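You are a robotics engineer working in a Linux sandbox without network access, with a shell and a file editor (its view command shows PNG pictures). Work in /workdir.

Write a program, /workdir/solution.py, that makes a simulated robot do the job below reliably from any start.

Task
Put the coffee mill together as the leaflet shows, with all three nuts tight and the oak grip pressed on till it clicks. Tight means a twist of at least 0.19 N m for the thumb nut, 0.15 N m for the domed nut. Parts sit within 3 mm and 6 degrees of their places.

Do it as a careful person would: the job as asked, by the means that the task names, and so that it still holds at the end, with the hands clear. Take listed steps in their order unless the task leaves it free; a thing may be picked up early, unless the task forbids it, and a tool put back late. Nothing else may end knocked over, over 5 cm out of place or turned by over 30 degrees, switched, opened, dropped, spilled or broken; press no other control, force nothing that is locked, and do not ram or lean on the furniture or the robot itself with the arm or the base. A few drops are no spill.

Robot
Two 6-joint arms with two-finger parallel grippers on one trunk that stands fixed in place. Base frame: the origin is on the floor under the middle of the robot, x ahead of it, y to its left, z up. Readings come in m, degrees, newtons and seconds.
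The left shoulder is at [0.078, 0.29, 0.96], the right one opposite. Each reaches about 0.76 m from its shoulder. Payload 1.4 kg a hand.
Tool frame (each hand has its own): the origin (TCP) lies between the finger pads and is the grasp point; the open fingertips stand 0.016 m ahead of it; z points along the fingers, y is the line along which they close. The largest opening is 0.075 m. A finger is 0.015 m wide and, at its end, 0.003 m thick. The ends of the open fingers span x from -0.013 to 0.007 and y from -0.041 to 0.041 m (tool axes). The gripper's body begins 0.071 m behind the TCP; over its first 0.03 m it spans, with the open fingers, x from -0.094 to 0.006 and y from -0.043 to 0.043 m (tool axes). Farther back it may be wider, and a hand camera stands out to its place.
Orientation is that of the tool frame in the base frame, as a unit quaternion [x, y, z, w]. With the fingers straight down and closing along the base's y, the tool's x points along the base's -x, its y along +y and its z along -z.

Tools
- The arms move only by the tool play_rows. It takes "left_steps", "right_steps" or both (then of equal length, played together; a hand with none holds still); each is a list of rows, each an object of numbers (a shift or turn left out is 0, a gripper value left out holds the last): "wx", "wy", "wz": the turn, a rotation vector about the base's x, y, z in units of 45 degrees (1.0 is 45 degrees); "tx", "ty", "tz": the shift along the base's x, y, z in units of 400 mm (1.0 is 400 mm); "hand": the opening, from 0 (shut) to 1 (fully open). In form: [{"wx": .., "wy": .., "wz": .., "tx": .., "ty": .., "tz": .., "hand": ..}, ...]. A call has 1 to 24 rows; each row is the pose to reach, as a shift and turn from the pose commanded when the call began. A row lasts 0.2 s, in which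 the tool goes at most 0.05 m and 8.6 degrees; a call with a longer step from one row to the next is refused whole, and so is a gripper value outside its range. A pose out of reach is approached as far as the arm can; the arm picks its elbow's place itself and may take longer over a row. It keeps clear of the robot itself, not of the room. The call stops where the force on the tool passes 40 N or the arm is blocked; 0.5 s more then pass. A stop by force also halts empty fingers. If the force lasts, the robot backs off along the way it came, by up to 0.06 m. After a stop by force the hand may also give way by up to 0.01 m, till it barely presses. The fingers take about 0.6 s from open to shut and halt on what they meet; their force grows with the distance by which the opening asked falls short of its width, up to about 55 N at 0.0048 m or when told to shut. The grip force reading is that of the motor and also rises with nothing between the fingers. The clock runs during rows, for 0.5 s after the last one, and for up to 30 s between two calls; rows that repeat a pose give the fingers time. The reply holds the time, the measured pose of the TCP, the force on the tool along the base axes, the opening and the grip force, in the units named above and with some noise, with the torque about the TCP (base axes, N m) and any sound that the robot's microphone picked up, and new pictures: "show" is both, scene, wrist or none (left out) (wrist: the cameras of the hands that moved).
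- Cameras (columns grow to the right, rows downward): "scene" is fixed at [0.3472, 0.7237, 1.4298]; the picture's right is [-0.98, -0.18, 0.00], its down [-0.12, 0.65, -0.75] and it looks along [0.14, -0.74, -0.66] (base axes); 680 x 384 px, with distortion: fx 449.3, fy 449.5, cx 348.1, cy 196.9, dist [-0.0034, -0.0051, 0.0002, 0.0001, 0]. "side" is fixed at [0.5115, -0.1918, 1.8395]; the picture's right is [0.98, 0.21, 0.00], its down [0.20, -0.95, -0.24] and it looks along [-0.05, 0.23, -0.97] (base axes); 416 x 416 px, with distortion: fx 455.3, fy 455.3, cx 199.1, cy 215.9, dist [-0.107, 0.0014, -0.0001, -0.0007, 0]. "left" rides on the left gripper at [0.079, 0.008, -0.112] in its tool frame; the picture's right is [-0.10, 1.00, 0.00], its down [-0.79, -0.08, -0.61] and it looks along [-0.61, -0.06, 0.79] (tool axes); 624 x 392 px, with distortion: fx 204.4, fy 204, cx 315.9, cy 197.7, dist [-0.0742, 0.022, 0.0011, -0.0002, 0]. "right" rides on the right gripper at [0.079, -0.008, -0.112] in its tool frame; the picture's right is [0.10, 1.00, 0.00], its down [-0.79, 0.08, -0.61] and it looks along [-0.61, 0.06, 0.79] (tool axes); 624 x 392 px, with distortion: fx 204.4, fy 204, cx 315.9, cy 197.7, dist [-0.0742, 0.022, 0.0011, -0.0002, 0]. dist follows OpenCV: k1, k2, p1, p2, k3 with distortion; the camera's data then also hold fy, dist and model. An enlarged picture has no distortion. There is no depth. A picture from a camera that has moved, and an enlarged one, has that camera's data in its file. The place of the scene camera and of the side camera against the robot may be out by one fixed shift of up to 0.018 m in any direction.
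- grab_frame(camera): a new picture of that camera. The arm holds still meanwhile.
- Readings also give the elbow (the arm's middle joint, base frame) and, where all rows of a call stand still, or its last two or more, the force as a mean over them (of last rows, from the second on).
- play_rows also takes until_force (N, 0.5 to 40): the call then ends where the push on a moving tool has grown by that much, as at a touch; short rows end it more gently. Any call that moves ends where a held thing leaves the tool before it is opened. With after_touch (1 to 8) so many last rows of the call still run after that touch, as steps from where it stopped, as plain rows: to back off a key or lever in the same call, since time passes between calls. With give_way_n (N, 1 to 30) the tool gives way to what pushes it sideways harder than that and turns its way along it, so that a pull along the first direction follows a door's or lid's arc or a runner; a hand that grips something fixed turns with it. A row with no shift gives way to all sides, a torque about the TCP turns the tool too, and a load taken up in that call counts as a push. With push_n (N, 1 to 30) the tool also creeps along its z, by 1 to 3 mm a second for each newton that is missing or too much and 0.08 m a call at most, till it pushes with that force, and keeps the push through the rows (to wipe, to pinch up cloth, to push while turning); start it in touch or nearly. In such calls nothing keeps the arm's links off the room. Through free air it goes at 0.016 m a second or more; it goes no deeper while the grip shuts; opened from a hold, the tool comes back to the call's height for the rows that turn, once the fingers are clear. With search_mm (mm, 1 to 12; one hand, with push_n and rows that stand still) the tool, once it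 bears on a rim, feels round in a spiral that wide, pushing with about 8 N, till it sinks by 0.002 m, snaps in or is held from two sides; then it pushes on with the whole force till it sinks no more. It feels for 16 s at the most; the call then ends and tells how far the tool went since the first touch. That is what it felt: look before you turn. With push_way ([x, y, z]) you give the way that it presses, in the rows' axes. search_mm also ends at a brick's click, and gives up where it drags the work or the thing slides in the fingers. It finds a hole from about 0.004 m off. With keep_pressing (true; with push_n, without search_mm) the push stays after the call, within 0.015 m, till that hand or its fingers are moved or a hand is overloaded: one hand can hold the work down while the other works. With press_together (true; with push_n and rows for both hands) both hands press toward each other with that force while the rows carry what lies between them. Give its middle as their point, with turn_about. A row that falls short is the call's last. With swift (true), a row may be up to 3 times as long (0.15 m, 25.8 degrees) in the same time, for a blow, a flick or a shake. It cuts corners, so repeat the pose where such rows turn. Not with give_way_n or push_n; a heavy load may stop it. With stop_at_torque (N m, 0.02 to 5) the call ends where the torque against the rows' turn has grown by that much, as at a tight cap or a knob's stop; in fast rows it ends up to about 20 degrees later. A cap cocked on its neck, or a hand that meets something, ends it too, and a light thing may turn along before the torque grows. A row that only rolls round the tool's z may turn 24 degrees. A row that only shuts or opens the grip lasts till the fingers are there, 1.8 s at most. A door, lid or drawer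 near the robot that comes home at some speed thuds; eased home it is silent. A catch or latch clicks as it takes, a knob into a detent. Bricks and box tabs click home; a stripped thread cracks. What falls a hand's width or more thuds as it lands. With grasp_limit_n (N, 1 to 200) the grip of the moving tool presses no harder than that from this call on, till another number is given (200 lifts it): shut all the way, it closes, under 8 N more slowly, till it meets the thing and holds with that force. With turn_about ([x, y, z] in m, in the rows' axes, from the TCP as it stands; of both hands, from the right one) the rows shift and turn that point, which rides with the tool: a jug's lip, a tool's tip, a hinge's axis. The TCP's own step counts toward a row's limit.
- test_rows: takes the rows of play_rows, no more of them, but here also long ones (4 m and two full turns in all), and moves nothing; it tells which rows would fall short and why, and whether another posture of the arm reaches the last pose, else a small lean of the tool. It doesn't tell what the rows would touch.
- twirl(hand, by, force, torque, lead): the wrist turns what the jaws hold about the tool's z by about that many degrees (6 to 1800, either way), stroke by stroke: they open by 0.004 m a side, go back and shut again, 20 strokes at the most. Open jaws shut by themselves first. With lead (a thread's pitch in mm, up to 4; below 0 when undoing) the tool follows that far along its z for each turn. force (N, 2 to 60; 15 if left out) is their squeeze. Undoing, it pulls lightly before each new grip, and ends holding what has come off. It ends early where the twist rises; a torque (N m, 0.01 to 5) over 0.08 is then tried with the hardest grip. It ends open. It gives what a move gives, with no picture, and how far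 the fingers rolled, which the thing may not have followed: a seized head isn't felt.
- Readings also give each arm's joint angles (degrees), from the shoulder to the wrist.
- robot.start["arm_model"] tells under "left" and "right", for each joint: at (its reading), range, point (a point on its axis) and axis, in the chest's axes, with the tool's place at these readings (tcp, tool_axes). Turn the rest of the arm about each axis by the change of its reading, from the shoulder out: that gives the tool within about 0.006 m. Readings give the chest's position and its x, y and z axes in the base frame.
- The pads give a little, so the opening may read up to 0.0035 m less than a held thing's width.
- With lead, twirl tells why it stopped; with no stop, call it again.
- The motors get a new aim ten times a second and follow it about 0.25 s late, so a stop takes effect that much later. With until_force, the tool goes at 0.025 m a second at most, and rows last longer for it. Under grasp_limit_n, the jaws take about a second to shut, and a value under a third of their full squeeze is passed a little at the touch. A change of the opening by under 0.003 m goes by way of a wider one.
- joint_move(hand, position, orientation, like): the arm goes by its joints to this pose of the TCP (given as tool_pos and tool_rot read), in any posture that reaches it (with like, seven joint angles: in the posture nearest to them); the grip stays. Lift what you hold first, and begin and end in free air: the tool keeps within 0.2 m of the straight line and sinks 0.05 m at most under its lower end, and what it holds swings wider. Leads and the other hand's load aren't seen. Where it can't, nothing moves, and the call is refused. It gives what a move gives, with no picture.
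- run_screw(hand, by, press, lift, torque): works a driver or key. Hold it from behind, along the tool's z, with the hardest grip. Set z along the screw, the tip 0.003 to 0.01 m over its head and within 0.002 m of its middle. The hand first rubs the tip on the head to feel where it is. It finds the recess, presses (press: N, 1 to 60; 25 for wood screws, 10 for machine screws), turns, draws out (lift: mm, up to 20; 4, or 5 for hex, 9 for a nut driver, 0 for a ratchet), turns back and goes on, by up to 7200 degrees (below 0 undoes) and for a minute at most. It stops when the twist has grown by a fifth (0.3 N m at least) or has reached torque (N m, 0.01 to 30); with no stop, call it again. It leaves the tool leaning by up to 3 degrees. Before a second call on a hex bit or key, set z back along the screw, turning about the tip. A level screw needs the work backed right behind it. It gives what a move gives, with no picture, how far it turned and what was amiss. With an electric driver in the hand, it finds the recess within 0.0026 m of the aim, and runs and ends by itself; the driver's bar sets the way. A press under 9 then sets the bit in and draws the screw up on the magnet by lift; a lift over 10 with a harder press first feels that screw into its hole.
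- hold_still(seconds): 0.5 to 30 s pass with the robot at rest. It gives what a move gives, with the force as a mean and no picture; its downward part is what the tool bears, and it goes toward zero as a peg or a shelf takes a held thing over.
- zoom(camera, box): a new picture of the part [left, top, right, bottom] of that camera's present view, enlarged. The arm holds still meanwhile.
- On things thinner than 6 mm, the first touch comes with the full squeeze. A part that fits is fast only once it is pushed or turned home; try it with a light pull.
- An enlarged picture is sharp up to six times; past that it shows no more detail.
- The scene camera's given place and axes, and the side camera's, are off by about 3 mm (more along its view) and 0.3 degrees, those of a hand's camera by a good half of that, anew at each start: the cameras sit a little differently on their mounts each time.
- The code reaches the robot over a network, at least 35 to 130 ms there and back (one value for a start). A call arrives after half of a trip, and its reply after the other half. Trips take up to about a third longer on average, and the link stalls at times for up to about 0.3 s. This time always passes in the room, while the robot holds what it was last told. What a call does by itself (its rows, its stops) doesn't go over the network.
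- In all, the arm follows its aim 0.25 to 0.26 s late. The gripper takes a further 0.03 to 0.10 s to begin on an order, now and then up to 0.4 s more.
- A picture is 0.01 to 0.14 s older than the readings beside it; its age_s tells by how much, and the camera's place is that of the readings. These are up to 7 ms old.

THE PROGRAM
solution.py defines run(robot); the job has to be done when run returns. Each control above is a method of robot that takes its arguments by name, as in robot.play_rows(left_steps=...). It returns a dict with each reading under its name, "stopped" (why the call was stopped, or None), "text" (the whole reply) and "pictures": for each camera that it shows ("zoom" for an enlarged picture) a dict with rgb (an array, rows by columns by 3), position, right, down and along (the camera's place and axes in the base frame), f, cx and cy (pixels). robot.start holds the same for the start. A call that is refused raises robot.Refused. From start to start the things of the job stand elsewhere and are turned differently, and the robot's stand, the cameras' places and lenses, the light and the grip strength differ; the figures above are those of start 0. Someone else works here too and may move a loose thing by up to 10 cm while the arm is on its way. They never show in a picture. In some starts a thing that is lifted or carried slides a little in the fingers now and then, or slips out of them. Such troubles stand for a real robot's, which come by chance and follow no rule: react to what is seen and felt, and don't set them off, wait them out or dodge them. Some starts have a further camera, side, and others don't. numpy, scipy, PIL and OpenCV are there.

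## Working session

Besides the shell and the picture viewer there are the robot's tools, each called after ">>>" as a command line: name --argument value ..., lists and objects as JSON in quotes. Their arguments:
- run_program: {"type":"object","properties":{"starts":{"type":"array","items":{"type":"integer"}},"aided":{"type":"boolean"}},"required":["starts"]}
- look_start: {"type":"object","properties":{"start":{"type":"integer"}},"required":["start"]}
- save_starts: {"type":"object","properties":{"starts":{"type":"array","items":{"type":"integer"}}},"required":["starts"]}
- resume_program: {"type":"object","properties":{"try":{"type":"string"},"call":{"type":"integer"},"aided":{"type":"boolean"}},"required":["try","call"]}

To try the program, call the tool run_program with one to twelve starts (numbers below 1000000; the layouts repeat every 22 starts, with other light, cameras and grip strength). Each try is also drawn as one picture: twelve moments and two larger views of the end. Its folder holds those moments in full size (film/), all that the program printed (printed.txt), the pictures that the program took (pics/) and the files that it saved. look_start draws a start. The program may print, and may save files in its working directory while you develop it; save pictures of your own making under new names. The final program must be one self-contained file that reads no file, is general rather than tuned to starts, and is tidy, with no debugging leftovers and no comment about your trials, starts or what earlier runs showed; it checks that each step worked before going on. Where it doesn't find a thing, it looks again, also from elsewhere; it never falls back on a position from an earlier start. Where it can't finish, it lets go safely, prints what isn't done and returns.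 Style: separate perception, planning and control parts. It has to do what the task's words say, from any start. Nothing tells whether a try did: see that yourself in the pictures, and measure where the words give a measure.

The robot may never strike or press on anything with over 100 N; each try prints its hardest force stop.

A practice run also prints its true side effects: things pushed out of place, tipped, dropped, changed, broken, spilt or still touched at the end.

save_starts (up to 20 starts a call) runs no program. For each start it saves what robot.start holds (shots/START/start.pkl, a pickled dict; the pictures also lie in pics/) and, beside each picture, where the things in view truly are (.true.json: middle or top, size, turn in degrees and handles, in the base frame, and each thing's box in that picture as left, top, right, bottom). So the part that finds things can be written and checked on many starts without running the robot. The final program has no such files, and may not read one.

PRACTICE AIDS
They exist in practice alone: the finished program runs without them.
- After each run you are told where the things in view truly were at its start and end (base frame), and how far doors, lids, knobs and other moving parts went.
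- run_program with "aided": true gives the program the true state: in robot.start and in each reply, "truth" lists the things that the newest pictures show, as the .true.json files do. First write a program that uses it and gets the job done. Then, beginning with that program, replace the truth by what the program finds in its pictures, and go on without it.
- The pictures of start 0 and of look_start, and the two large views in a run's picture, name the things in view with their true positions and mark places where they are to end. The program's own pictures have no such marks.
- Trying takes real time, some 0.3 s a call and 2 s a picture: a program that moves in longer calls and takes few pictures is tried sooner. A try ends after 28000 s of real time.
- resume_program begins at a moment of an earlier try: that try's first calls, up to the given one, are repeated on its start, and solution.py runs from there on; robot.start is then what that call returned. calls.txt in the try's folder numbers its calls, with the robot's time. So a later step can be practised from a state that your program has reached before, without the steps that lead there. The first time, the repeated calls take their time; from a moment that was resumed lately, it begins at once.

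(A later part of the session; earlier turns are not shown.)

>>> run_program --starts '[177,178,179,180,182,184,188,189,191,194,196,197]'

```text
start 177: the program ran to its end; ended at 1590 s after 1086 calls; force stops 0; side effects: none; picture: runs/044_start177/film.png
truly, at the start (base frame, m): mill box middle [0.545, 0.177, 0.816], turned 95.0 degrees; grounds drawer middle [0.364, 0.328, 0.763], turned -96.0 degrees; ring burr middle [0.625, 0.383, 0.75], turned 53.0 degrees; burr spindle middle [0.557, -0.035, 0.82], turned -90.0 degrees; copper hopper middle [0.545, 0.493, 0.76], turned 82.0 degrees; iron bridge middle [0.437, -0.099, 0.748], turned 164.0 degrees; coil spring middle [0.387, 0.066, 0.748], turned 21.0 degrees; grind wheel middle [0.454, 0.034, 0.746], turned 109.0 degrees; nylon collar middle [0.616, -0.133, 0.745], turned -7.0 degrees; iron crank middle [0.317, -0.038, 0.757], turned -77.0 degrees; long brass spacer middle [0.444, -0.031, 0.761], turned -116.0 degrees; long brass spacer middle [0.418, -0.171, 0.761], turned -166.0 degrees; domed nut middle [0.414, 0.122, 0.751], turned -86.0 degrees; oak grip middle [0.486, 0.314, 0.758], turned -7.0 degrees; thumb nut middle [0.655, 0.01, 0.746], turned 113.0 degrees; thumb nut middle [0.497, -0.16, 0.746], turned 103.0 degrees
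truly, at the end (base frame, m): mill box middle [0.347, 0.148, 0.816], turned 95.0 degrees; grounds drawer middle [0.371, 0.15, 0.777], turned 94.0 degrees; ring burr middle [0.345, 0.148, 0.828], turned -84.0 degrees; burr spindle middle [0.345, 0.148, 0.874], turned -2.0 degrees; copper hopper middle [0.345, 0.147, 0.848], turned 26.0 degrees; iron bridge middle [0.345, 0.147, 0.878], turned 95.0 degrees; coil spring middle [0.344, 0.147, 0.894], turned 48.0 degrees; grind wheel middle [0.344, 0.148, 0.908], turned 154.0 degrees; nylon collar middle [0.344, 0.148, 0.919], turned 59.0 degrees; iron crank middle [0.341, 0.19, 0.942], turned 95.0 degrees; long brass spacer middle [0.35, 0.093, 0.849], turned -111.0 degrees; long brass spacer middle [0.341, 0.201, 0.849], turned -132.0 degrees; domed nut middle [0.344, 0.148, 0.947], turned -53.0 degrees; oak grip middle [0.337, 0.233, 0.954], turned -16.0 degrees; thumb nut middle [0.34, 0.202, 0.888], turned 90.0 degrees; thumb nut middle [0.35, 0.094, 0.888], turned 98.0 degrees
The mill is put together.

start 178: the program ran to its end; ended at 1848 s after 1216 calls; force stops 0; side effects: none; picture: runs/044_start178/film.png
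truly, at the start (base frame, m): mill box middle [0.488, 0.045, 0.816], turned 11.0 degrees; grounds drawer middle [0.372, 0.254, 0.763], turned -114.0 degrees; ring burr middle [0.608, 0.208, 0.75], turned -26.0 degrees; burr spindle middle [0.516, -0.135, 0.82], turned -82.0 degrees; copper hopper middle [0.582, 0.372, 0.76], turned 131.0 degrees; iron bridge middle [0.704, -0.171, 0.748], turned -98.0 degrees; coil spring middle [0.319, 0.125, 0.748], turned 36.0 degrees; grind wheel middle [0.435, -0.193, 0.746], turned -73.0 degrees; nylon collar middle [0.367, -0.141, 0.745], turned -56.0 degrees; iron crank middle [0.332, -0.016, 0.757], turned 0.0 degrees; long brass spacer middle [0.697, 0.005, 0.761], turned 121.0 degrees; long brass spacer middle [0.356, -0.114, 0.761], turned -162.0 degrees; domed nut middle [0.348, -0.061, 0.751], turned -23.0 degrees; oak grip middle [0.494, 0.209, 0.758], turned -57.0 degrees; thumb nut middle [0.372, -0.227, 0.746], turned 133.0 degrees; thumb nut middle [0.438, -0.114, 0.746], turned 89.0 degrees
truly, at the end (base frame, m): mill box middle [0.356, 0.124, 0.816], turned 25.0 degrees; grounds drawer middle [0.364, 0.107, 0.777], turned 25.0 degrees; ring burr middle [0.355, 0.126, 0.828], turned 26.0 degrees; burr spindle middle [0.356, 0.127, 0.874], turned 18.0 degrees; copper hopper middle [0.354, 0.126, 0.848], turned 97.0 degrees; iron bridge middle [0.356, 0.127, 0.878], turned -155.0 degrees; coil spring middle [0.356, 0.127, 0.894], turned 62.0 degrees; grind wheel middle [0.356, 0.127, 0.908], turned -33.0 degrees; nylon collar middle [0.356, 0.127, 0.919], turned -78.0 degrees; iron crank middle [0.395, 0.146, 0.941], turned 26.0 degrees; long brass spacer middle [0.404, 0.149, 0.849], turned 160.0 degrees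; long brass spacer middle [0.306, 0.103, 0.849], turned -156.0 degrees; domed nut middle [0.357, 0.128, 0.947], turned -29.0 degrees; oak grip middle [0.434, 0.165, 0.953], turned -47.0 degrees; thumb nut middle [0.306, 0.103, 0.888], turned 170.0 degrees; thumb nut middle [0.404, 0.149, 0.888], turned 111.0 degrees
The mill is put together.

start 179: the program ran to its end; ended at 2042 s after 1380 calls; force stops 1, the hardest at 40 N; side effects: press nut1 tipped; press nut1 was pushed out of place; picture: runs/044_start179/film.png
truly, at the start (base frame, m): mill box middle [0.386, 0.197, 0.816], turned -50.0 degrees; grounds drawer middle [0.222, 0.277, 0.763], turned -42.0 degrees; ring burr middle [0.456, 0.366, 0.75], turned -115.0 degrees; burr spindle middle [0.594, 0.206, 0.82], turned -49.0 degrees; copper hopper middle [0.326, 0.496, 0.76], turned -123.0 degrees; iron bridge middle [0.782, 0.161, 0.748], turned 42.0 degrees; coil spring middle [0.356, 0.364, 0.748], turned -61.0 degrees; grind wheel middle [0.43, 0.019, 0.746], turned -128.0 degrees; nylon collar middle [0.568, -0.064, 0.745], turned -171.0 degrees; iron crank middle [0.514, -0.024, 0.757], turned 27.0 degrees; long brass spacer middle [0.569, 0.074, 0.761], turned 174.0 degrees; long brass spacer middle [0.633, 0.106, 0.761], turned -109.0 degrees; domed nut middle [0.264, 0.07, 0.751], turned -67.0 degrees; oak grip middle [0.517, 0.125, 0.758], turned 27.0 degrees; thumb nut middle [0.461, 0.105, 0.746], turned 27.0 degrees; thumb nut middle [0.586, 0.294, 0.746], turned 67.0 degrees
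truly, at the end (base frame, m): mill box middle [0.4, 0.236, 0.816], turned -52.0 degrees; grounds drawer middle [0.385, 0.225, 0.777], turned -52.0 degrees; ring burr middle [0.402, 0.238, 0.828], turned 129.0 degrees; burr spindle middle [0.403, 0.237, 0.874], turned -58.0 degrees; copper hopper middle [0.401, 0.238, 0.848], turned 170.0 degrees; iron bridge middle [0.403, 0.237, 0.878], turned -52.0 degrees; coil spring middle [0.403, 0.237, 0.894], turned -108.0 degrees; grind wheel middle [0.404, 0.237, 0.908], turned -106.0 degrees; nylon collar middle [0.404, 0.237, 0.919], turned -135.0 degrees; iron crank middle [0.431, 0.204, 0.941], turned -51.0 degrees; long brass spacer middle [0.435, 0.195, 0.849], turned -178.0 degrees; long brass spacer middle [0.369, 0.28, 0.849], turned -101.0 degrees; domed nut middle [0.404, 0.236, 0.947], turned -91.0 degrees; oak grip middle [0.458, 0.17, 0.953], turned 6.0 degrees; thumb nut middle [0.369, 0.28, 0.888], turned 72.0 degrees; thumb nut middle [0.435, 0.195, 0.888], turned 30.0 degrees
The mill is put together.

start 180: the program ran to its end; ended at 2398 s after 1390 calls; force stops 1, the hardest at 40 N; side effects: none; picture: runs/044_start180/film.png
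truly, at the start (base frame, m): mill box middle [0.451, 0.144, 0.816], turned -89.0 degrees; grounds drawer middle [0.352, 0.293, 0.763], turned -87.0 degrees; ring burr middle [0.587, 0.241, 0.75], turned 130.0 degrees; burr spindle middle [0.584, 0.059, 0.82], turned -94.0 degrees; copper hopper middle [0.52, 0.394, 0.76], turned 71.0 degrees; iron bridge middle [0.5, -0.168, 0.748], turned -150.0 degrees; coil spring middle [0.337, -0.068, 0.748], turned -129.0 degrees; grind wheel middle [0.349, 0.017, 0.746], turned 73.0 degrees; nylon collar middle [0.289, -0.09, 0.745], turned -78.0 degrees; iron crank middle [0.51, -0.051, 0.757], turned -106.0 degrees; long brass spacer middle [0.443, 0.024, 0.761], turned 150.0 degrees; long brass spacer middle [0.644, 0.099, 0.761], turned 75.0 degrees; domed nut middle [0.43, -0.065, 0.751], turned -6.0 degrees; oak grip middle [0.628, 0.343, 0.758], turned 112.0 degrees; thumb nut middle [0.763, 0.058, 0.746], turned 154.0 degrees; thumb nut middle [0.658, -0.04, 0.746], turned 150.0 degrees
truly, at the end (base frame, m): mill box middle [0.42, 0.148, 0.816], turned -89.0 degrees; grounds drawer middle [0.402, 0.148, 0.777], turned -89.0 degrees; ring burr middle [0.422, 0.148, 0.828], turned 90.0 degrees; burr spindle middle [0.422, 0.149, 0.874], turned -75.0 degrees; copper hopper middle [0.421, 0.148, 0.848], turned 12.0 degrees; iron bridge middle [0.423, 0.149, 0.878], turned -89.0 degrees; coil spring middle [0.423, 0.149, 0.894], turned -118.0 degrees; grind wheel middle [0.423, 0.149, 0.908], turned 91.0 degrees; nylon collar middle [0.423, 0.149, 0.919], turned -109.0 degrees; iron crank middle [0.477, 0.148, 0.884], turned 1.0 degrees; long brass spacer middle [0.421, 0.202, 0.849], turned 166.0 degrees;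 long brass spacer middle [0.423, 0.094, 0.849], turned 105.0 degrees; domed nut middle [0.423, 0.149, 0.952], turned 30.0 degrees; oak grip middle [0.628, 0.343, 0.758], turned 112.0 degrees; thumb nut middle [0.423, 0.094, 0.888], turned 140.0 degrees; thumb nut middle [0.422, 0.202, 0.888], turned 96.0 degrees

start 182: the program ran to its end; ended at 1735 s after 1154 calls; force stops 0; side effects: none; picture: runs/044_start182/film.png
truly, at the start (base frame, m): mill box middle [0.494, 0.085, 0.816], turned -41.0 degrees; grounds drawer middle [0.276, 0.138, 0.763], turned -21.0 degrees; ring burr middle [0.496, 0.265, 0.75], turned -124.0 degrees; burr spindle middle [0.629, 0.007, 0.82], turned -23.0 degrees; copper hopper middle [0.375, 0.296, 0.76], turned -138.0 degrees; iron bridge middle [0.589, -0.207, 0.748], turned 31.0 degrees; coil spring middle [0.594, -0.096, 0.748], turned 79.0 degrees; grind wheel middle [0.503, -0.121, 0.746], turned -144.0 degrees; nylon collar middle [0.703, 0.078, 0.745], turned 115.0 degrees; iron crank middle [0.371, -0.068, 0.757], turned 166.0 degrees; long brass spacer middle [0.423, -0.001, 0.761], turned -173.0 degrees; long brass spacer middle [0.391, 0.037, 0.761], turned 168.0 degrees; domed nut middle [0.655, 0.17, 0.751], turned -17.0 degrees; oak grip middle [0.44, 0.208, 0.758], turned -24.0 degrees; thumb nut middle [0.294, -0.023, 0.746], turned -47.0 degrees; thumb nut middle [0.335, 0.017, 0.746], turned 4.0 degrees
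truly, at the end (base frame, m): mill box middle [0.357, 0.092, 0.816], turned -147.0 degrees; grounds drawer middle [0.346, 0.107, 0.777], turned -147.0 degrees; ring burr middle [0.357, 0.09, 0.828], turned -147.0 degrees; burr spindle middle [0.358, 0.09, 0.874], turned 27.0 degrees; copper hopper middle [0.358, 0.089, 0.848], turned -150.0 degrees; iron bridge middle [0.358, 0.09, 0.878], turned 33.0 degrees; coil spring middle [0.358, 0.09, 0.894], turned 96.0 degrees; grind wheel middle [0.358, 0.09, 0.908], turned -134.0 degrees; nylon collar middle [0.358, 0.09, 0.919], turned 21.0 degrees; iron crank middle [0.322, 0.067, 0.942], turned -147.0 degrees; long brass spacer middle [0.402, 0.119, 0.849], turned -104.0 degrees; long brass spacer middle [0.312, 0.061, 0.849], turned -132.0 degrees; domed nut middle [0.357, 0.09, 0.947], turned -149.0 degrees; oak grip middle [0.286, 0.043, 0.954], turned -51.0 degrees; thumb nut middle [0.313, 0.06, 0.888], turned 37.0 degrees; thumb nut middle [0.403, 0.12, 0.888], turned -4.0 degrees
The mill is put together.

start 184: the program ran to its end; ended at 2116 s after 1278 calls; force stops 0; side effects: none; picture: runs/044_start184/film.png
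truly, at the start (base frame, m): mill box middle [0.507, 0.06, 0.816], turned -90.0 degrees; grounds drawer middle [0.396, 0.28, 0.763], turned -100.0 degrees; ring burr middle [0.475, -0.071, 0.75], turned -79.0 degrees; burr spindle middle [0.569, -0.09, 0.82], turned -90.0 degrees; copper hopper middle [0.561, 0.359, 0.76], turned 31.0 degrees; iron bridge middle [0.338, -0.044, 0.748], turned -127.0 degrees; coil spring middle [0.552, 0.191, 0.748], turned 174.0 degrees; grind wheel middle [0.731, -0.2, 0.746], turned 15.0 degrees; nylon collar middle [0.684, -0.047, 0.745], turned 89.0 degrees; iron crank middle [0.32, 0.086, 0.757], turned -154.0 degrees; long brass spacer middle [0.524, -0.127, 0.761], turned 103.0 degrees; long brass spacer middle [0.277, -0.262, 0.761], turned -68.0 degrees; domed nut middle [0.661, -0.127, 0.751], turned -179.0 degrees; oak grip middle [0.632, -0.017, 0.758], turned -113.0 degrees; thumb nut middle [0.484, -0.193, 0.746], turned -170.0 degrees; thumb nut middle [0.351, -0.2, 0.746], turned -82.0 degrees
truly, at the end (base frame, m): mill box middle [0.335, 0.055, 0.816], turned -16.0 degrees; ring burr middle [0.335, 0.057, 0.828], turned 164.0 degrees; burr spindle middle [0.336, 0.056, 0.874], turned -113.0 degrees; copper hopper middle [0.334, 0.056, 0.848], turned -17.0 degrees; iron bridge middle [0.336, 0.056, 0.878], turned -16.0 degrees; coil spring middle [0.336, 0.056, 0.894], turned 133.0 degrees; grind wheel middle [0.336, 0.056, 0.908], turned 43.0 degrees; nylon collar middle [0.337, 0.055, 0.919], turned 93.0 degrees; iron crank middle [0.378, 0.043, 0.941], turned -17.0 degrees; long brass spacer middle [0.387, 0.042, 0.849], turned 179.0 degrees; long brass spacer middle [0.283, 0.071, 0.849], turned -54.0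 degrees; domed nut middle [0.337, 0.055, 0.947], turned 122.0 degrees; oak grip middle [0.419, 0.031, 0.953], turned -104.0 degrees; thumb nut middle [0.283, 0.072, 0.888], turned -148.0 degrees; thumb nut middle [0.387, 0.042, 0.888], turned -109.0 degrees; checked tea towel middle [0.541, -0.528, 0.76], its own corners [[0.501, -0.507, 0.741], [0.444, -0.563, 0.762], [0.635, -0.552, 0.741], [0.651, -0.446, 0.741]], 20% lying open
The mill is put together.

start 188: the program ran to its end; ended at 943 s after 582 calls; force stops 7, the hardest at 46 N; side effects: press screw tipped; press screw was pushed out of place; press follower was pushed out of place; press end stand was pushed out of place; press nut1 was pushed out of place; press end1 is still touched; picture: runs/044_start188/film.png
truly, at the start (base frame, m): mill box middle [0.457, 0.166, 0.816], turned 137.0 degrees; grounds drawer middle [0.256, 0.111, 0.763], turned -44.0 degrees; ring burr middle [0.567, 0.264, 0.75], turned 36.0 degrees; burr spindle middle [0.607, 0.056, 0.82], turned -45.0 degrees; copper hopper middle [0.231, 0.295, 0.76], turned -159.0 degrees; iron bridge middle [0.578, -0.049, 0.748], turned -71.0 degrees; coil spring middle [0.39, 0.025, 0.748], turned 18.0 degrees; grind wheel middle [0.534, -0.235, 0.746], turned 39.0 degrees; nylon collar middle [0.726, 0.111, 0.745], turned 20.0 degrees; iron crank middle [0.349, -0.006, 0.757], turned 122.0 degrees; long brass spacer middle [0.653, 0.177, 0.761], turned -108.0 degrees; long brass spacer middle [0.751, 0.054, 0.761], turned -161.0 degrees; domed nut middle [0.564, 0.108, 0.751], turned 56.0 degrees; oak grip middle [0.426, 0.387, 0.758], turned 96.0 degrees; thumb nut middle [0.449, 0.016, 0.746],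 turned -155.0 degrees; thumb nut middle [0.525, -0.108, 0.746], turned -162.0 degrees
truly, at the end (base frame, m): mill box middle [0.398, 0.212, 0.816], turned 122.0 degrees; grounds drawer middle [0.414, 0.222, 0.777], turned 122.0 degrees; ring burr middle [0.411, 0.475, 0.75], turned -82.0 degrees; burr spindle middle [0.607, 0.056, 0.82], turned -45.0 degrees; copper hopper middle [0.231, 0.295, 0.76], turned -159.0 degrees; iron bridge middle [0.578, -0.049, 0.748], turned -71.0 degrees; coil spring middle [0.39, 0.025, 0.748], turned 18.0 degrees; grind wheel middle [0.534, -0.235, 0.746], turned 39.0 degrees; nylon collar middle [0.681, 0.123, 0.745], turned 19.0 degrees; iron crank middle [0.349, -0.006, 0.757], turned 122.0 degrees; long brass spacer middle [0.653, 0.177, 0.761], turned -108.0 degrees; long brass spacer middle [0.751, 0.054, 0.761], turned -161.0 degrees; domed nut middle [0.564, 0.108, 0.751], turned 56.0 degrees; oak grip middle [0.521, 0.446, 0.758], turned 133.0 degrees; thumb nut middle [0.449, 0.016, 0.746], turned -155.0 degrees; thumb nut middle [0.525, -0.108, 0.746], turned -162.0 degrees

start 189: the program ran to its end; ended at 1978 s after 1212 calls; force stops 0; side effects: none; picture: runs/044_start189/film.png
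truly, at the start (base frame, m): mill box middle [0.422, 0.17, 0.816], turned -44.0 degrees; grounds drawer middle [0.252, 0.25, 0.763], turned -47.0 degrees; ring burr middle [0.515, 0.26, 0.75], turned 50.0 degrees; burr spindle middle [0.596, 0.076, 0.82], turned -49.0 degrees; copper hopper middle [0.334, 0.391, 0.76], turned -59.0 degrees; iron bridge middle [0.553, -0.061, 0.748], turned -61.0 degrees; coil spring middle [0.395, 0.026, 0.748], turned 142.0 degrees; grind wheel middle [0.505, 0.062, 0.746], turned 125.0 degrees; nylon collar middle [0.439, -0.056, 0.745], turned 42.0 degrees; iron crank middle [0.291, 0.034, 0.757], turned 141.0 degrees; long brass spacer middle [0.636, 0.16, 0.761], turned -34.0 degrees; long brass spacer middle [0.709, 0.091, 0.761], turned -3.0 degrees; domed nut middle [0.519, -0.127, 0.751], turned -20.0 degrees; oak grip middle [0.444, 0.008, 0.758], turned -45.0 degrees; thumb nut middle [0.383, -0.097, 0.746], turned 131.0 degrees; thumb nut middle [0.574, 0.136, 0.746], turned -70.0 degrees
truly, at the end (base frame, m): mill box middle [0.424, 0.171, 0.816], turned -57.0 degrees; grounds drawer middle [0.408, 0.162, 0.777], turned -57.0 degrees; ring burr middle [0.426, 0.172, 0.828], turned -57.0 degrees; burr spindle middle [0.427, 0.172, 0.874], turned -64.0 degrees; copper hopper middle [0.425, 0.172, 0.848], turned -115.0 degrees; iron bridge middle [0.426, 0.172, 0.878], turned -57.0 degrees; coil spring middle [0.427, 0.172, 0.894], turned -85.0 degrees; grind wheel middle [0.427, 0.171, 0.908], turned 130.0 degrees; nylon collar middle [0.427, 0.171, 0.919], turned 71.0 degrees; iron crank middle [0.45, 0.136, 0.941], turned -57.0 degrees; long brass spacer middle [0.397, 0.217, 0.849], turned -14.0 degrees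; long brass spacer middle [0.456, 0.127, 0.849], turned 46.0 degrees; domed nut middle [0.427, 0.171, 0.947], turned -97.0 degrees; oak grip middle [0.474, 0.1, 0.953], turned 3.0 degrees; thumb nut middle [0.397, 0.218, 0.888], turned 153.0 degrees; thumb nut middle [0.455, 0.127, 0.888], turned 58.0 degrees
The mill is put together.

start 191: the program ran to its end; ended at 1611 s after 1085 calls; force stops 0; side effects: none; picture: runs/044_start191/film.png
truly, at the start (base frame, m): mill box middle [0.507, 0.06, 0.816], turned -90.0 degrees; grounds drawer middle [0.391, 0.271, 0.763], turned -105.0 degrees; ring burr middle [0.667, 0.181, 0.75], turned -56.0 degrees; burr spindle middle [0.597, -0.086, 0.82], turned -67.0 degrees; copper hopper middle [0.553, 0.266, 0.76], turned -38.0 degrees; iron bridge middle [0.5, -0.093, 0.748], turned -60.0 degrees; coil spring middle [0.431, 0.163, 0.748], turned 172.0 degrees; grind wheel middle [0.402, -0.099, 0.746], turned 5.0 degrees; nylon collar middle [0.326, -0.037, 0.745], turned -57.0 degrees; iron crank middle [0.296, -0.153, 0.757], turned -92.0 degrees; long brass spacer middle [0.598, -0.175, 0.761], turned -28.0 degrees; long brass spacer middle [0.356, -0.206, 0.761], turned -63.0 degrees; domed nut middle [0.406, -0.159, 0.751], turned -108.0 degrees; oak grip middle [0.617, 0.071, 0.758], turned -116.0 degrees; thumb nut middle [0.377, -0.035, 0.746], turned -84.0 degrees; thumb nut middle [0.307, 0.062, 0.746], turned -164.0 degrees
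truly, at the end (base frame, m): mill box middle [0.399, 0.149, 0.816], turned -135.0 degrees; grounds drawer middle [0.385, 0.162, 0.777], turned -135.0 degrees; ring burr middle [0.401, 0.147, 0.828], turned 46.0 degrees; burr spindle middle [0.399, 0.147, 0.874], turned -142.0 degrees; copper hopper middle [0.401, 0.146, 0.848], turned -34.0 degrees; iron bridge middle [0.4, 0.147, 0.878], turned 45.0 degrees; coil spring middle [0.4, 0.147, 0.894], turned 80.0 degrees; grind wheel middle [0.399, 0.147, 0.908], turned 20.0 degrees; nylon collar middle [0.399, 0.147, 0.919], turned 61.0 degrees; iron crank middle [0.369, 0.116, 0.941], turned -134.0 degrees; long brass spacer middle [0.362, 0.109, 0.849], turned -13.0 degrees; long brass spacer middle [0.438, 0.186, 0.849], turned -32.0 degrees; domed nut middle [0.398, 0.146, 0.947], turned 99.0 degrees; oak grip middle [0.339, 0.085, 0.953], turned -121.0 degrees; thumb nut middle [0.438, 0.186, 0.888], turned -65.0 degrees; thumb nut middle [0.362, 0.109, 0.888], turned 139.0 degrees
The mill is put together.

start 194: the program ran to its end; ended at 1632 s after 1050 calls; force stops 0; side effects: none; picture: runs/044_start194/film.png
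truly, at the start (base frame, m): mill box middle [0.562, 0.074, 0.816], turned -100.0 degrees; grounds drawer middle [0.459, 0.273, 0.763], turned -108.0 degrees; ring burr middle [0.677, 0.235, 0.75], turned 146.0 degrees; burr spindle middle [0.58, -0.062, 0.82], turned -91.0 degrees; copper hopper middle [0.619, 0.374, 0.76], turned -41.0 degrees; iron bridge middle [0.48, -0.173, 0.748], turned 81.0 degrees; coil spring middle [0.41, -0.16, 0.748], turned -132.0 degrees; grind wheel middle [0.347, -0.137, 0.746], turned 160.0 degrees; nylon collar middle [0.391, -0.029, 0.745], turned -92.0 degrees; iron crank middle [0.35, -0.031, 0.757], turned -89.0 degrees; long brass spacer middle [0.339, -0.219, 0.761], turned -103.0 degrees; long brass spacer middle [0.7, 0.083, 0.761], turned -17.0 degrees; domed nut middle [0.408, -0.216, 0.751], turned 32.0 degrees; oak grip middle [0.438, 0.063, 0.758], turned 158.0 degrees; thumb nut middle [0.719, 0.006, 0.746], turned -68.0 degrees; thumb nut middle [0.331, 0.167, 0.746], turned 54.0 degrees
truly, at the end (base frame, m): mill box middle [0.393, 0.126, 0.816], turned -131.0 degrees; grounds drawer middle [0.379, 0.138, 0.777], turned -131.0 degrees; ring burr middle [0.394, 0.124, 0.828], turned 49.0 degrees; burr spindle middle [0.394, 0.124, 0.874], turned -47.0 degrees; copper hopper middle [0.395, 0.124, 0.848], turned -65.0 degrees; iron bridge middle [0.394, 0.124, 0.878], turned 49.0 degrees; coil spring middle [0.394, 0.124, 0.894], turned -99.0 degrees; grind wheel middle [0.394, 0.124, 0.908], turned -167.0 degrees; nylon collar middle [0.394, 0.124, 0.919], turned -95.0 degrees; iron crank middle [0.366, 0.091, 0.941], turned -131.0 degrees; long brass spacer middle [0.43, 0.165, 0.849], turned -68.0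 degrees; long brass spacer middle [0.36, 0.084, 0.849], turned -29.0 degrees; domed nut middle [0.394, 0.123, 0.947], turned -6.0 degrees; oak grip middle [0.338, 0.059, 0.954], turned -138.0 degrees; thumb nut middle [0.359, 0.084, 0.888], turned -91.0 degrees; thumb nut middle [0.43, 0.165, 0.888], turned 45.0 degrees
The mill is put together.

start 196: the program ran to its end; ended at 1558 s after 993 calls; force stops 0; side effects: none; picture: runs/044_start196/film.png
truly, at the start (base frame, m): mill box middle [0.423, 0.115, 0.816], turned 133.0 degrees; grounds drawer middle [0.219, 0.134, 0.763], turned -50.0 degrees; ring burr middle [0.291, 0.419, 0.75], turned -33.0 degrees; burr spindle middle [0.65, 0.047, 0.82], turned -60.0 degrees; copper hopper middle [0.398, 0.303, 0.76], turned 36.0 degrees; iron bridge middle [0.589, -0.122, 0.748], turned 6.0 degrees; coil spring middle [0.473, -0.04, 0.748], turned 107.0 degrees; grind wheel middle [0.436, -0.14, 0.746], turned -122.0 degrees; nylon collar middle [0.579, 0.134, 0.745], turned -78.0 degrees; iron crank middle [0.529, 0.002, 0.757], turned -72.0 degrees; long brass spacer middle [0.416, -0.066, 0.761], turned -115.0 degrees; long brass spacer middle [0.478, -0.165, 0.761], turned -149.0 degrees; domed nut middle [0.5, -0.214, 0.751], turned 127.0 degrees; oak grip middle [0.499, 0.245, 0.758], turned 123.0 degrees; thumb nut middle [0.287, 0.056, 0.746], turned 80.0 degrees; thumb nut middle [0.342, -0.07, 0.746], turned -106.0 degrees
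truly, at the end (base frame, m): mill box middle [0.275, 0.085, 0.816], turned 177.0 degrees; grounds drawer middle [0.275, 0.104, 0.777], turned 177.0 degrees; ring burr middle [0.274, 0.083, 0.828], turned -3.0 degrees; burr spindle middle [0.274, 0.083, 0.874], turned 81.0 degrees; copper hopper middle [0.273, 0.083, 0.848], turned 21.0 degrees; iron bridge middle [0.274, 0.083, 0.878], turned -3.0 degrees; coil spring middle [0.274, 0.083, 0.894], turned 132.0 degrees; grind wheel middle [0.273, 0.084, 0.908], turned -80.0 degrees; nylon collar middle [0.272, 0.084, 0.919], turned -175.0 degrees; iron crank middle [0.23, 0.085, 0.941], turned 178.0 degrees; long brass spacer middle [0.328, 0.081, 0.849], turned -104.0 degrees; long brass spacer middle [0.221, 0.086, 0.849], turned -92.0 degrees; domed nut middle [0.272, 0.084, 0.947], turned -79.0 degrees; oak grip middle [0.187, 0.086, 0.953], turned 75.0 degrees; thumb nut middle [0.329, 0.081, 0.888], turned 64.0 degrees; thumb nut middle [0.221, 0.086, 0.888], turned -91.0 degrees
The mill is put together.

start 197: the program ran to its end; ended at 1590 s after 1035 calls; force stops 0; side effects: none; picture: runs/044_start197/film.png
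truly, at the start (base frame, m): mill box middle [0.542, -0.187, 0.816], turned -46.0 degrees; grounds drawer middle [0.309, -0.05, 0.763], turned -80.0 degrees; ring burr middle [0.559, -0.017, 0.75], turned -37.0 degrees; burr spindle middle [0.527, -0.374, 0.82], turned -93.0 degrees; copper hopper middle [0.463, 0.13, 0.76], turned 18.0 degrees; iron bridge middle [0.357, -0.412, 0.748], turned 54.0 degrees; coil spring middle [0.246, -0.334, 0.748], turned -146.0 degrees; grind wheel middle [0.452, -0.456, 0.746], turned -26.0 degrees; nylon collar middle [0.399, -0.251, 0.745], turned 99.0 degrees; iron crank middle [0.309, -0.172, 0.757], turned 177.0 degrees; long brass spacer middle [0.385, -0.324, 0.761], turned -73.0 degrees; long brass spacer middle [0.366, -0.256, 0.761], turned 42.0 degrees; domed nut middle [0.713, -0.417, 0.751], turned 110.0 degrees; oak grip middle [0.594, -0.384, 0.758], turned 68.0 degrees; thumb nut middle [0.271, -0.287, 0.746], turned 138.0 degrees; thumb nut middle [0.229, -0.225, 0.746], turned -142.0 degrees
truly, at the end (base frame, m): mill box middle [0.276, 0.027, 0.816], turned -1.0 degrees; grounds drawer middle [0.275, 0.008, 0.777], turned -1.0 degrees; ring burr middle [0.276, 0.029, 0.828], turned 0.0 degrees; burr spindle middle [0.276, 0.029, 0.874], turned 82.0 degrees; copper hopper middle [0.276, 0.029, 0.848], turned 5.0 degrees; iron bridge middle [0.275, 0.029, 0.878], turned -1.0 degrees; coil spring middle [0.275, 0.029, 0.894], turned -13.0 degrees; grind wheel middle [0.275, 0.029, 0.908], turned 46.0 degrees; nylon collar middle [0.275, 0.029, 0.919], turned 168.0 degrees; iron crank middle [0.318, 0.029, 0.942], turned -1.0 degrees; long brass spacer middle [0.33, 0.029, 0.849], turned -14.0 degrees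; long brass spacer middle [0.222, 0.03, 0.849], turned 130.0 degrees; domed nut middle [0.276, 0.029, 0.947], turned 174.0 degrees; oak grip middle [0.361, 0.028, 0.954], turned 126.0 degrees; thumb nut middle [0.222, 0.03, 0.888], turned 120.0 degrees; thumb nut middle [0.33, 0.029, 0.888], turned 150.0 degrees
The mill is put together.
```

```bash
cd /workdir; for s in 177 178 179 180 182 184 188 189 191 194 196 197; do echo "== $s $(grep CHECKPOINT runs/044_start$s/log.txt | tail -1)"; grep "TROUBLE\|SLIPPED\|WALL\|STOP.*force" runs/044_start$s/log.txt | cut -c1-200; done
```

```text
== 177 1086 CHECKPOINT 1086 done 18 cpu 192 wall 4118
158   SLIPPED: t202 short [ 3.1 -0.2  7.2 -0.2  0.1 -0. ] F [ 0.  0. -1.] open 0.0  
158 TROUBLE the drawer is not where it was 
== 178 1216 CHECKPOINT 1216 done 18 cpu 228 wall 4636
149 TROUBLE the bridge is not where it was 
186   SLIPPED: t266 short [-1.2 -0.1 10.7 -0.1  0.3  0.1] F [ 2.  0. -0.] open 0.0  
186 TROUBLE the drawer is not where it was 
213   SLIPPED: t299 short [  37.4 -452.1 -145.9   10.9    2.7 -168.9] F [2. 0. 1.] open 0.0 stopped in row 10 (left hand): the held thing left the tool; the commanded pose is now the measured one ['he
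213 TROUBLE the drawer is not where it was 
479   SLIPPED: t679 short [-5.4 -0.1 -3.5 -0.2  0.9  0.2] F [-1. -1. -0.] open 0.8  
479 TROUBLE the thumb nut is not where it was 
678   SLIPPED: t980 short [-50.6 122.7   7.7  -0.    0.8  19.1] F [ 0. -0.  1.] open 0.0 stopped in row 9 (left hand): the held thing left the tool; the commanded pose is now the measured one 
678 TROUBLE the thumb nut is not where it was 
== 179 1380 CHECKPOINT 1380 done 18 cpu 303 wall 4830
202 TROUBLE the drawer has moved 
211 TROUBLE the drawer is not where it was 
317 TROUBLE the drawer has moved 
326 TROUBLE the drawer is not where it was 
438   STOP: t576 short [ 3.7 10.4  0.1  2.9 -1.1 -0.1] F [1. 0. 2.] open 26.9 stopped in row 4 (left hand): the force on the tool passed its limit at 40 N (the readings are from after the stop); the c
477   SLIPPED: t632 short [ -46.7 -110.3  -30.8    0.4   -0.3 -105.8] F [-0.  1.  1.] open 11.5 stopped in row 7 (left hand): the held thing left the tool; the commanded pose is now the measured one 
477 TROUBLE the ring burr is not where it was 
638 TROUBLE the oak grip is not where it was 
== 180 1263 CHECKPOINT 1263 done 15 cpu 237 wall 5303
362 TROUBLE the thumb nut is not where it was 
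886 TROUBLE the crank is not in its place 
950   STOP: t1428 short [-1.4  0.8  8.7  0.  -0.4  0.1] F [-0. -0.  1.] open 23.4 stopped in row 5 (left hand): the force on the tool passed its limit at 40 N (the readings are from after the stop); t
1111 TROUBLE the domed nut does not get tight 
1263 TROUBLE the domed nut does not get tight 
1390 WALL
== 182 1154 CHECKPOINT 1154 done 18 cpu 234 wall 4530
93   SLIPPED: t108 short [-1.   2.1  5.5  0.9  0.4  0. ] F [ 0. -1.  0.] open 0.0  
93 TROUBLE the drawer is not where it was 
168   SLIPPED: t232 short [-1.1  0.6  0.8 -0.2 -0.1  0.2] F [ 0. -0.  0.] open 0.0 stopped in row 6 (left hand): the held thing left the tool; the commanded pose is now the measured one 
168 TROUBLE the spacer is not where it was 
823 TROUBLE the crank is not where it was 
== 184 1278 CHECKPOINT 1278 done 18 cpu 338 wall 5093
111   SLIPPED: t147 short [-0.7  1.   0.5  0.4  0.3 -0.1] F [-0.  1. -1.] open 0.0  
111 TROUBLE the crank is not where it was 
236   SLIPPED: t398 short [-1.4 -0.8  3.3  0.  -0.   0. ] F [2. 1. 1.] open 8.7 stopped in row 6 (right hand): the held thing left the tool; the commanded pose is now the measured one 
236 TROUBLE the ring burr is not where it was 
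542   SLIPPED: t862 short [-194.   258.8  -66.2   -0.4    0.5   44.2] F [-1. -2. -0.] open 0.0 stopped in row 10 (right hand): the held thing left the tool; the commanded pose is now the measured one 
542 TROUBLE the thumb nut is not where it was 
866   SLIPPED: t1399 short [-1.3  0.9  3.3  0.  -0.2  0. ] F [ 2. -1. -1.] open 0.0  
866 TROUBLE the spring is not where it was 
== 188 582 CHECKPOINT 582 done 3 cpu 420 wall 2386
187   SLIPPED: t290 short [  -3.9 -165.2  -94.2   -0.2    0.6  -81.7] F [-0.  0. -1.] open 21.5 stopped in row 13 (left hand): the held thing left the tool; the commanded pose is now the measured one 
187 TROUBLE the ring burr is not where it was 
230 TROUBLE the ring burr is not where it was 
266   STOP: t436 short [ -5.9 -41.4 -47.4  -3.5   6.7  -1.8] F [-0.  1.  3.] open 59.2 stopped in row 7 (left hand): the force on the tool passed its limit at 40 N (the readings are from after the sto
268   STOP: t441 short [-16.4 -45.2 -42.6  -6.8   5.3  -2.8] F [0. 0. 3.] open 59.2 stopped in row 6 (left hand): the force on the tool passed its limit at 44 N (the readings are from after the stop);
284 TROUBLE the ring burr is not where it was 
307   STOP: t513 short [  7.8  -3.8 -17.6   1.   -5.3  -1.2] F [-1. -1.  3.] open 58.8 stopped in row 5 (left hand): the force on the tool passed its limit at 41 N (the readings are from after the sto
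310 TROUBLE the ring burr is not where it was 
332   STOP: t571 short [ -5.7 -14.8 -21.4  -2.6   4.3  -0.3] F [-1. -0.  4.] open 58.8 stopped in row 6 (left hand): the force on the tool passed its limit at 46 N (the readings are from after the sto
336 TROUBLE the ring burr is not where it was 
362 TROUBLE the ring burr is not where it was 
467   STOP: t784 short [  5.7 -43.8 -79.3   0.3   3.1  -4.3] F [ 0. -0.  1.] open 58.8 stopped in row 9 (left hand): the force on the tool passed its limit at 42 N (the readings are from after the sto
469   STOP: t789 short [ -2.7 -29.6 -63.6  -0.3  -0.5  -3.9] F [ 0. -1.  0.] open 58.8 stopped in row 5 (left hand): the force on the tool passed its limit at 42 N (the readings are from after the sto
472 TROUBLE the ring burr is not where it was 
577   STOP: t936 short [  4.9 -14.8 -13.3  -0.8  -1.2  -1.7] F [-0.  1. -0.] open 58.8 stopped in row 10 (left hand): the force on the tool passed its limit at 40 N (the readings are from after the st
582 TROUBLE the ring burr is not where it was 
== 189 1212 CHECKPOINT 1212 done 18 cpu 278 wall 4791
113 TROUBLE the box has not come to its place 
154 TROUBLE the ring burr is not where it was 
== 191 1085 CHECKPOINT 1085 done 18 cpu 200 wall 4221
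704 TROUBLE the spring is not where it was 
== 194 1050 CHECKPOINT 1050 done 18 cpu 201 wall 4161
== 196 993 CHECKPOINT 993 done 18 cpu 188 wall 4067
== 197 1035 CHECKPOINT 1035 done 18 cpu 201 wall 4075
```

View /workdir/runs/044_start188/film.png

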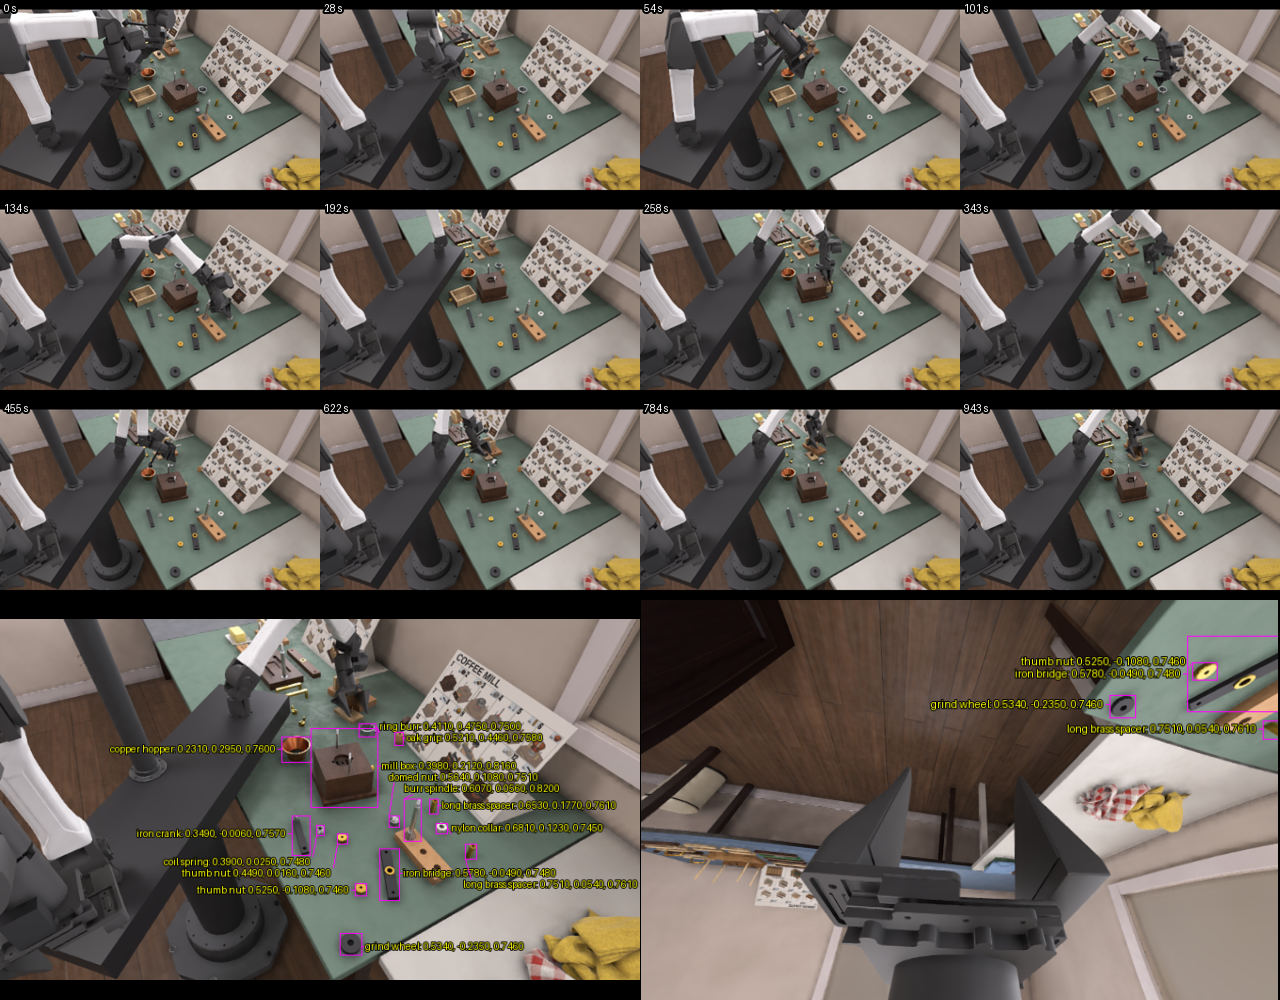

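```bash
cd /workdir; awk '$1>=170 && $1<=340' runs/044_start188/log.txt | grep -v "see box" | cut -c1-230 | head -90
```

```text
172   travel: t267 short [0. 0. 0. 0. 0. 0.] F [-1.  1.  0.] open 0.0  
175   pushed: t272 short [-12.1  -5.1  -4.4  -1.1   2.8   0.2] F [2. 2. 0.] open 0.0  
178   see drawer q0.61 n134 d [ 1.3 -0.4  0.8  0.5 -0.7 -0.4]
178   DRAWER [-1.04 -0.87  0.77]
178 CHECKPOINT 178 done 3 cpu 138 wall 1078
178 MOVE ring burr 1.78 left [0.38 0.45 0.74] lean 0.61
179   travel: t280 short [0. 0. 0. 0. 0. 0.] F [ 0.  0. -0.] open 58.8  
180   see ring burr q0.89 n241 d [-1.1 -0.6 -1.5 -0.2  0.2  0.7]
180   colour 0.88
182   see ring burr q0.86 n239 d [-0.  -0.   0.1 -0.   0.  -0.7]
182   colour 0.90
183   off [-0.64  0.65  0.86]
184   grip: t284 short [ 0.5  0.9 -0.4  0.2 -0.2  0.3] F [ 0.  1. -0.] open 45.5  
185   lift: t286 short [0. 0. 0. 0. 0. 0.] F [ 0. -1. -2.] open 45.5  
186   see ring burr q0.87 n201 d [ 0.9  0.4  0.1  0.1 -0.3  0.7]
187   SLIPPED: t290 short [  -3.9 -165.2  -94.2   -0.2    0.6  -81.7] F [-0.  0. -1.] open 21.5 stopped in row 13 (left hand): the held thing left the tool; the commanded pose is now the measured one ['heard: thud']
187 TROUBLE the ring burr is not where it was 
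187 CHECKPOINT 187 done 3 cpu 139 wall 1095
188   travel: t292 short [0. 0. 0. 0. 0. 0.] F [ 1. -0.  0.] open 75.1  
192   travel: t294 short [0. 0. 0. 0. 0. 0.] F [0. 0. 0.] open 75.1  
196   travel: t297 short [0. 0. 0. 0. 0. 0.] F [-1. -1. -0.] open 75.1  
200   travel: t299 short [0. 0. 0. 0. 0. 0.] F [-1. -1. -0.] open 75.1  
203    novel [0.44 0.36 0.75] [(0.23, 0), (0.45, 60), (0.05, 180), (0.43, 118), (0.4, 90), (0.45, 116), (0.37, 90), (0.44, 119)]
203    novel [0.52 0.44 0.75] [(0.12, 0), (0.37, 87), (0.19, 180), (0.36, 96), (0.37, 90), (0.38, 88), (0.32, 90), (0.36, 98)]
203    novel [0.88 0.17 0.77] [(0.41, 0), (0.74, 71), (0.33, 180), (0.72, 135), (0.63, 90), (0.72, 133), (0.58, 90), (0.72, 133)]
203 SEARCH ['ring burr'] [0.38 0.45 0.4  0.38] 4 [('ring burr', array([0.44, 0.36, 0.75]), 0.71, 177)]
203 SHIFT ring burr 15.12 left  [0.44 0.36 0.76] [0.44 0.51 0.77] lean 40.00 tilt 90.00
204   travel: t325 short [0. 0. 0. 0. 0. 0.] F [-1. -0.  0.] open 59.9  
205   see ring burr q0.72 n113 d [ 0.4  0.1 -2.2 -1.3 -2.5 -1. ]
205   colour 1.81
207   see ring burr q0.69 n115 d [ 0.2 -1.4  0.1 -0.   0.  -0.1]
207   colour 1.52
210   off [-1.24  1.4   0.97]
211   grip: t333 short [ 0.6  0.3 -0.1  0.1 -0.1  0.1] F [0. 1. 0.] open 46.6  
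212   lift: t334 short [0. 0. 0. 0. 0. 0.] F [-0.  1. -1.] open 46.6  
213   see ring burr q0.75 n129 d [ 1.   0.8 -0.2  0.5 -0.8 -1.5]
214   travel: t340 short [0. 0. 0. 0. 0. 0.] F [ 0.  2. -1.] open 46.6  
215   see ring burr q0.80 n133 d [-0.   0.   0.   0.1 -0.2  0.1]
217   down: t343 short [ 1.5  0.5 -0.6  0.  -0.5 -0.1] F [-2. -0. -0.] open 46.6  
220   see ring burr q0.79 n161 d [-0.7 -2.5 -1.7  1.9 -3.2 -0.3]
220   colour 2.18
220 SHIFT ring burr 2.64 left  [0.43 0.5  0.76] [0.42 0.5  0.74] lean 40.09 tilt 0.00
221   travel: t354 short [0. 0. 0. 0. 0. 0.] F [1. 1. 5.] open 58.5  
222   see ring burr q0.76 n161 d [ 0.4 -1.1 -2.4  1.5 -2.7  0.4]
222   colour 2.07
224   see ring burr q0.75 n157 d [ 0.9 -1.2  0.5  0.1 -0.3 -0.2]
224   colour 1.83
227   off [-2.08  2.21  9.3 ]
228   grip: t363 short [ 1.   6.9 -4.4  2.9  0.1 -0.7] F [-4.  2. 18.] open 25.9  
230 TROUBLE the ring burr is not where it was 
230 CHECKPOINT 230 done 3 cpu 167 wall 1240
231   travel: t371 short [0. 0. 0. 0. 0. 0.] F [0. 0. 0.] open 74.7  
235   travel: t373 short [0. 0. 0. 0. 0. 0.] F [-1.  1. -0.] open 74.7  
239   travel: t375 short [0. 0. 0. 0. 0. 0.] F [-2. -1. -0.] open 74.7  
243   travel: t378 short [0. 0. 0. 0. 0. 0.] F [-2. -0.  0.] open 74.7  
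246    novel [0.44 0.49 0.75] [(0.27, 0), (0.69, 74), (0.31, 180), (0.72, 112), (0.52, 90), (0.72, 114), (0.62, 90), (0.69, 75)]
246    novel [0.74 0.2  0.84] [(-0.01, 0), (0.08, 70), (-0.03, 180), (0.04, 110), (0.0, 90), (0.08, 71), (0.06, 90), (0.07, 74)]
246    novel [0.52 0.44 0.75] [(0.12, 0), (0.36, 94), (0.18, 180), (0.36, 97), (0.35, 90), (0.36, 86), (0.3, 90), (0.35, 100)]
246 SEARCH ['ring burr'] [0.43 0.51 0.43 0.51] 4 [('ring burr', array([0.44, 0.49, 0.76]), 0.76, 92)]
246 SHIFT ring burr 13.57 left  [0.45 0.5  0.76] [0.34 0.44 0.77] lean 20.00 tilt 90.00
247   travel: t408 short [0. 0. 0. 0. 0. 0.] F [-0.  0. -1.] open 32.6  
248   see ring burr q0.76 n124 d [ 0.5 -0.  -1.2  1.3  2.7  0.9]
248   colour 2.05
250   see ring burr q0.73 n123 d [ 0.7 -1.4 -0.4  0.1  0.2 -0.3]
250   colour 1.45
251   off [-0.05 -0.22  0.17]
252   grip: t413 short [ 0.3 -1.3  0.9 -0.3  0.2 -0.1] F [-1. -1. -1.] open 19.2  
253   lift: t415 short [0. 0. 0. 0. 0. 0.] F [-1. -1. -2.] open 19.2  
254   see ring burr q0.81 n84 d [-0.6 -0.2  0.7  0.2  1.3 -0.4]
255   travel: t420 short [0. 0. 0. 0. 0. 0.] F [ 0.  0. -1.] open 19.2  
256   see ring burr q0.78 n83 d [-0.2 -0.1  0.3  0.1 -0.3 -0. ]
258   down: t423 short [ 1.6  0.3 -2.7  0.1 -0.4  0.1] F [ 0. -0.  2.] open 19.2  
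261   see ring burr q0.74 n119 d [-1.3 -2.1  0.1  2.2 -3.  -0.2]
261   colour 1.83
261 SHIFT ring burr 2.56 left  [0.34 0.44 0.76] [0.35 0.5  0.74] lean 40.09 tilt 0.00
262   travel: t432 short [0. 0. 0. 0. 0. 0.] F [ 1. -0.  4.] open 59.2  
263   see ring burr q0.76 n160 d [ 0.5  0.2 -0.4  1.5 -2.9  0.3]
263   colour 2.48
265   see ring burr q0.73 n160 d [-0.4 -2.3 -1.2 -0.7  1.3 -0.4]
265   colour 1.84
266   STOP: t436 short [ -5.9 -41.4 -47.4  -3.5   6.7  -1.8] F [-0.  1.  3.] open 59.2 stopped in row 7 (left hand): the force on the tool passed its limit at 40 N (the readings are from after the stop); the commanded pose is now 
268   STOP: t441 short [-16.4 -45.2 -42.6  -6.8   5.3  -2.8] F [0. 0. 3.] open 59.2 stopped in row 6 (left hand): the force on the tool passed its limit at 44 N (the readings are from after the stop); the commanded pose is now the
268   off [ 0.84 42.84 47.82]
269   grip: t442 short [-0.9 -1.7  0.  -0.5  0.2  0.2] F [-1. -1.  5.] open 34.8  
270   lift: t444 short [0. 0. 0. 0. 0. 0.] F [ 0. -0. -1.] open 34.8  
271   see ring burr q0.51 n151 d [ 2.3  5.2 -4.4 -0.4 -2.6  0.4]
272   see ring burr q0.52 n152 d [ 2.5  5.5 -6.9 -0.7 -4.   0.9]
274   travel: t451 short [0. 0. 0. 0. 0. 0.] F [-0.  0.  0.] open 34.8  
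275   see ring burr q0.19 n153 d [ 5.3  1.9  5.9  2.1 -3.  -1.4]
276   see ring burr q0.23 n90 d [ -0.7  -7.5  -6.4 -11.3   9.4  -3.3]
```

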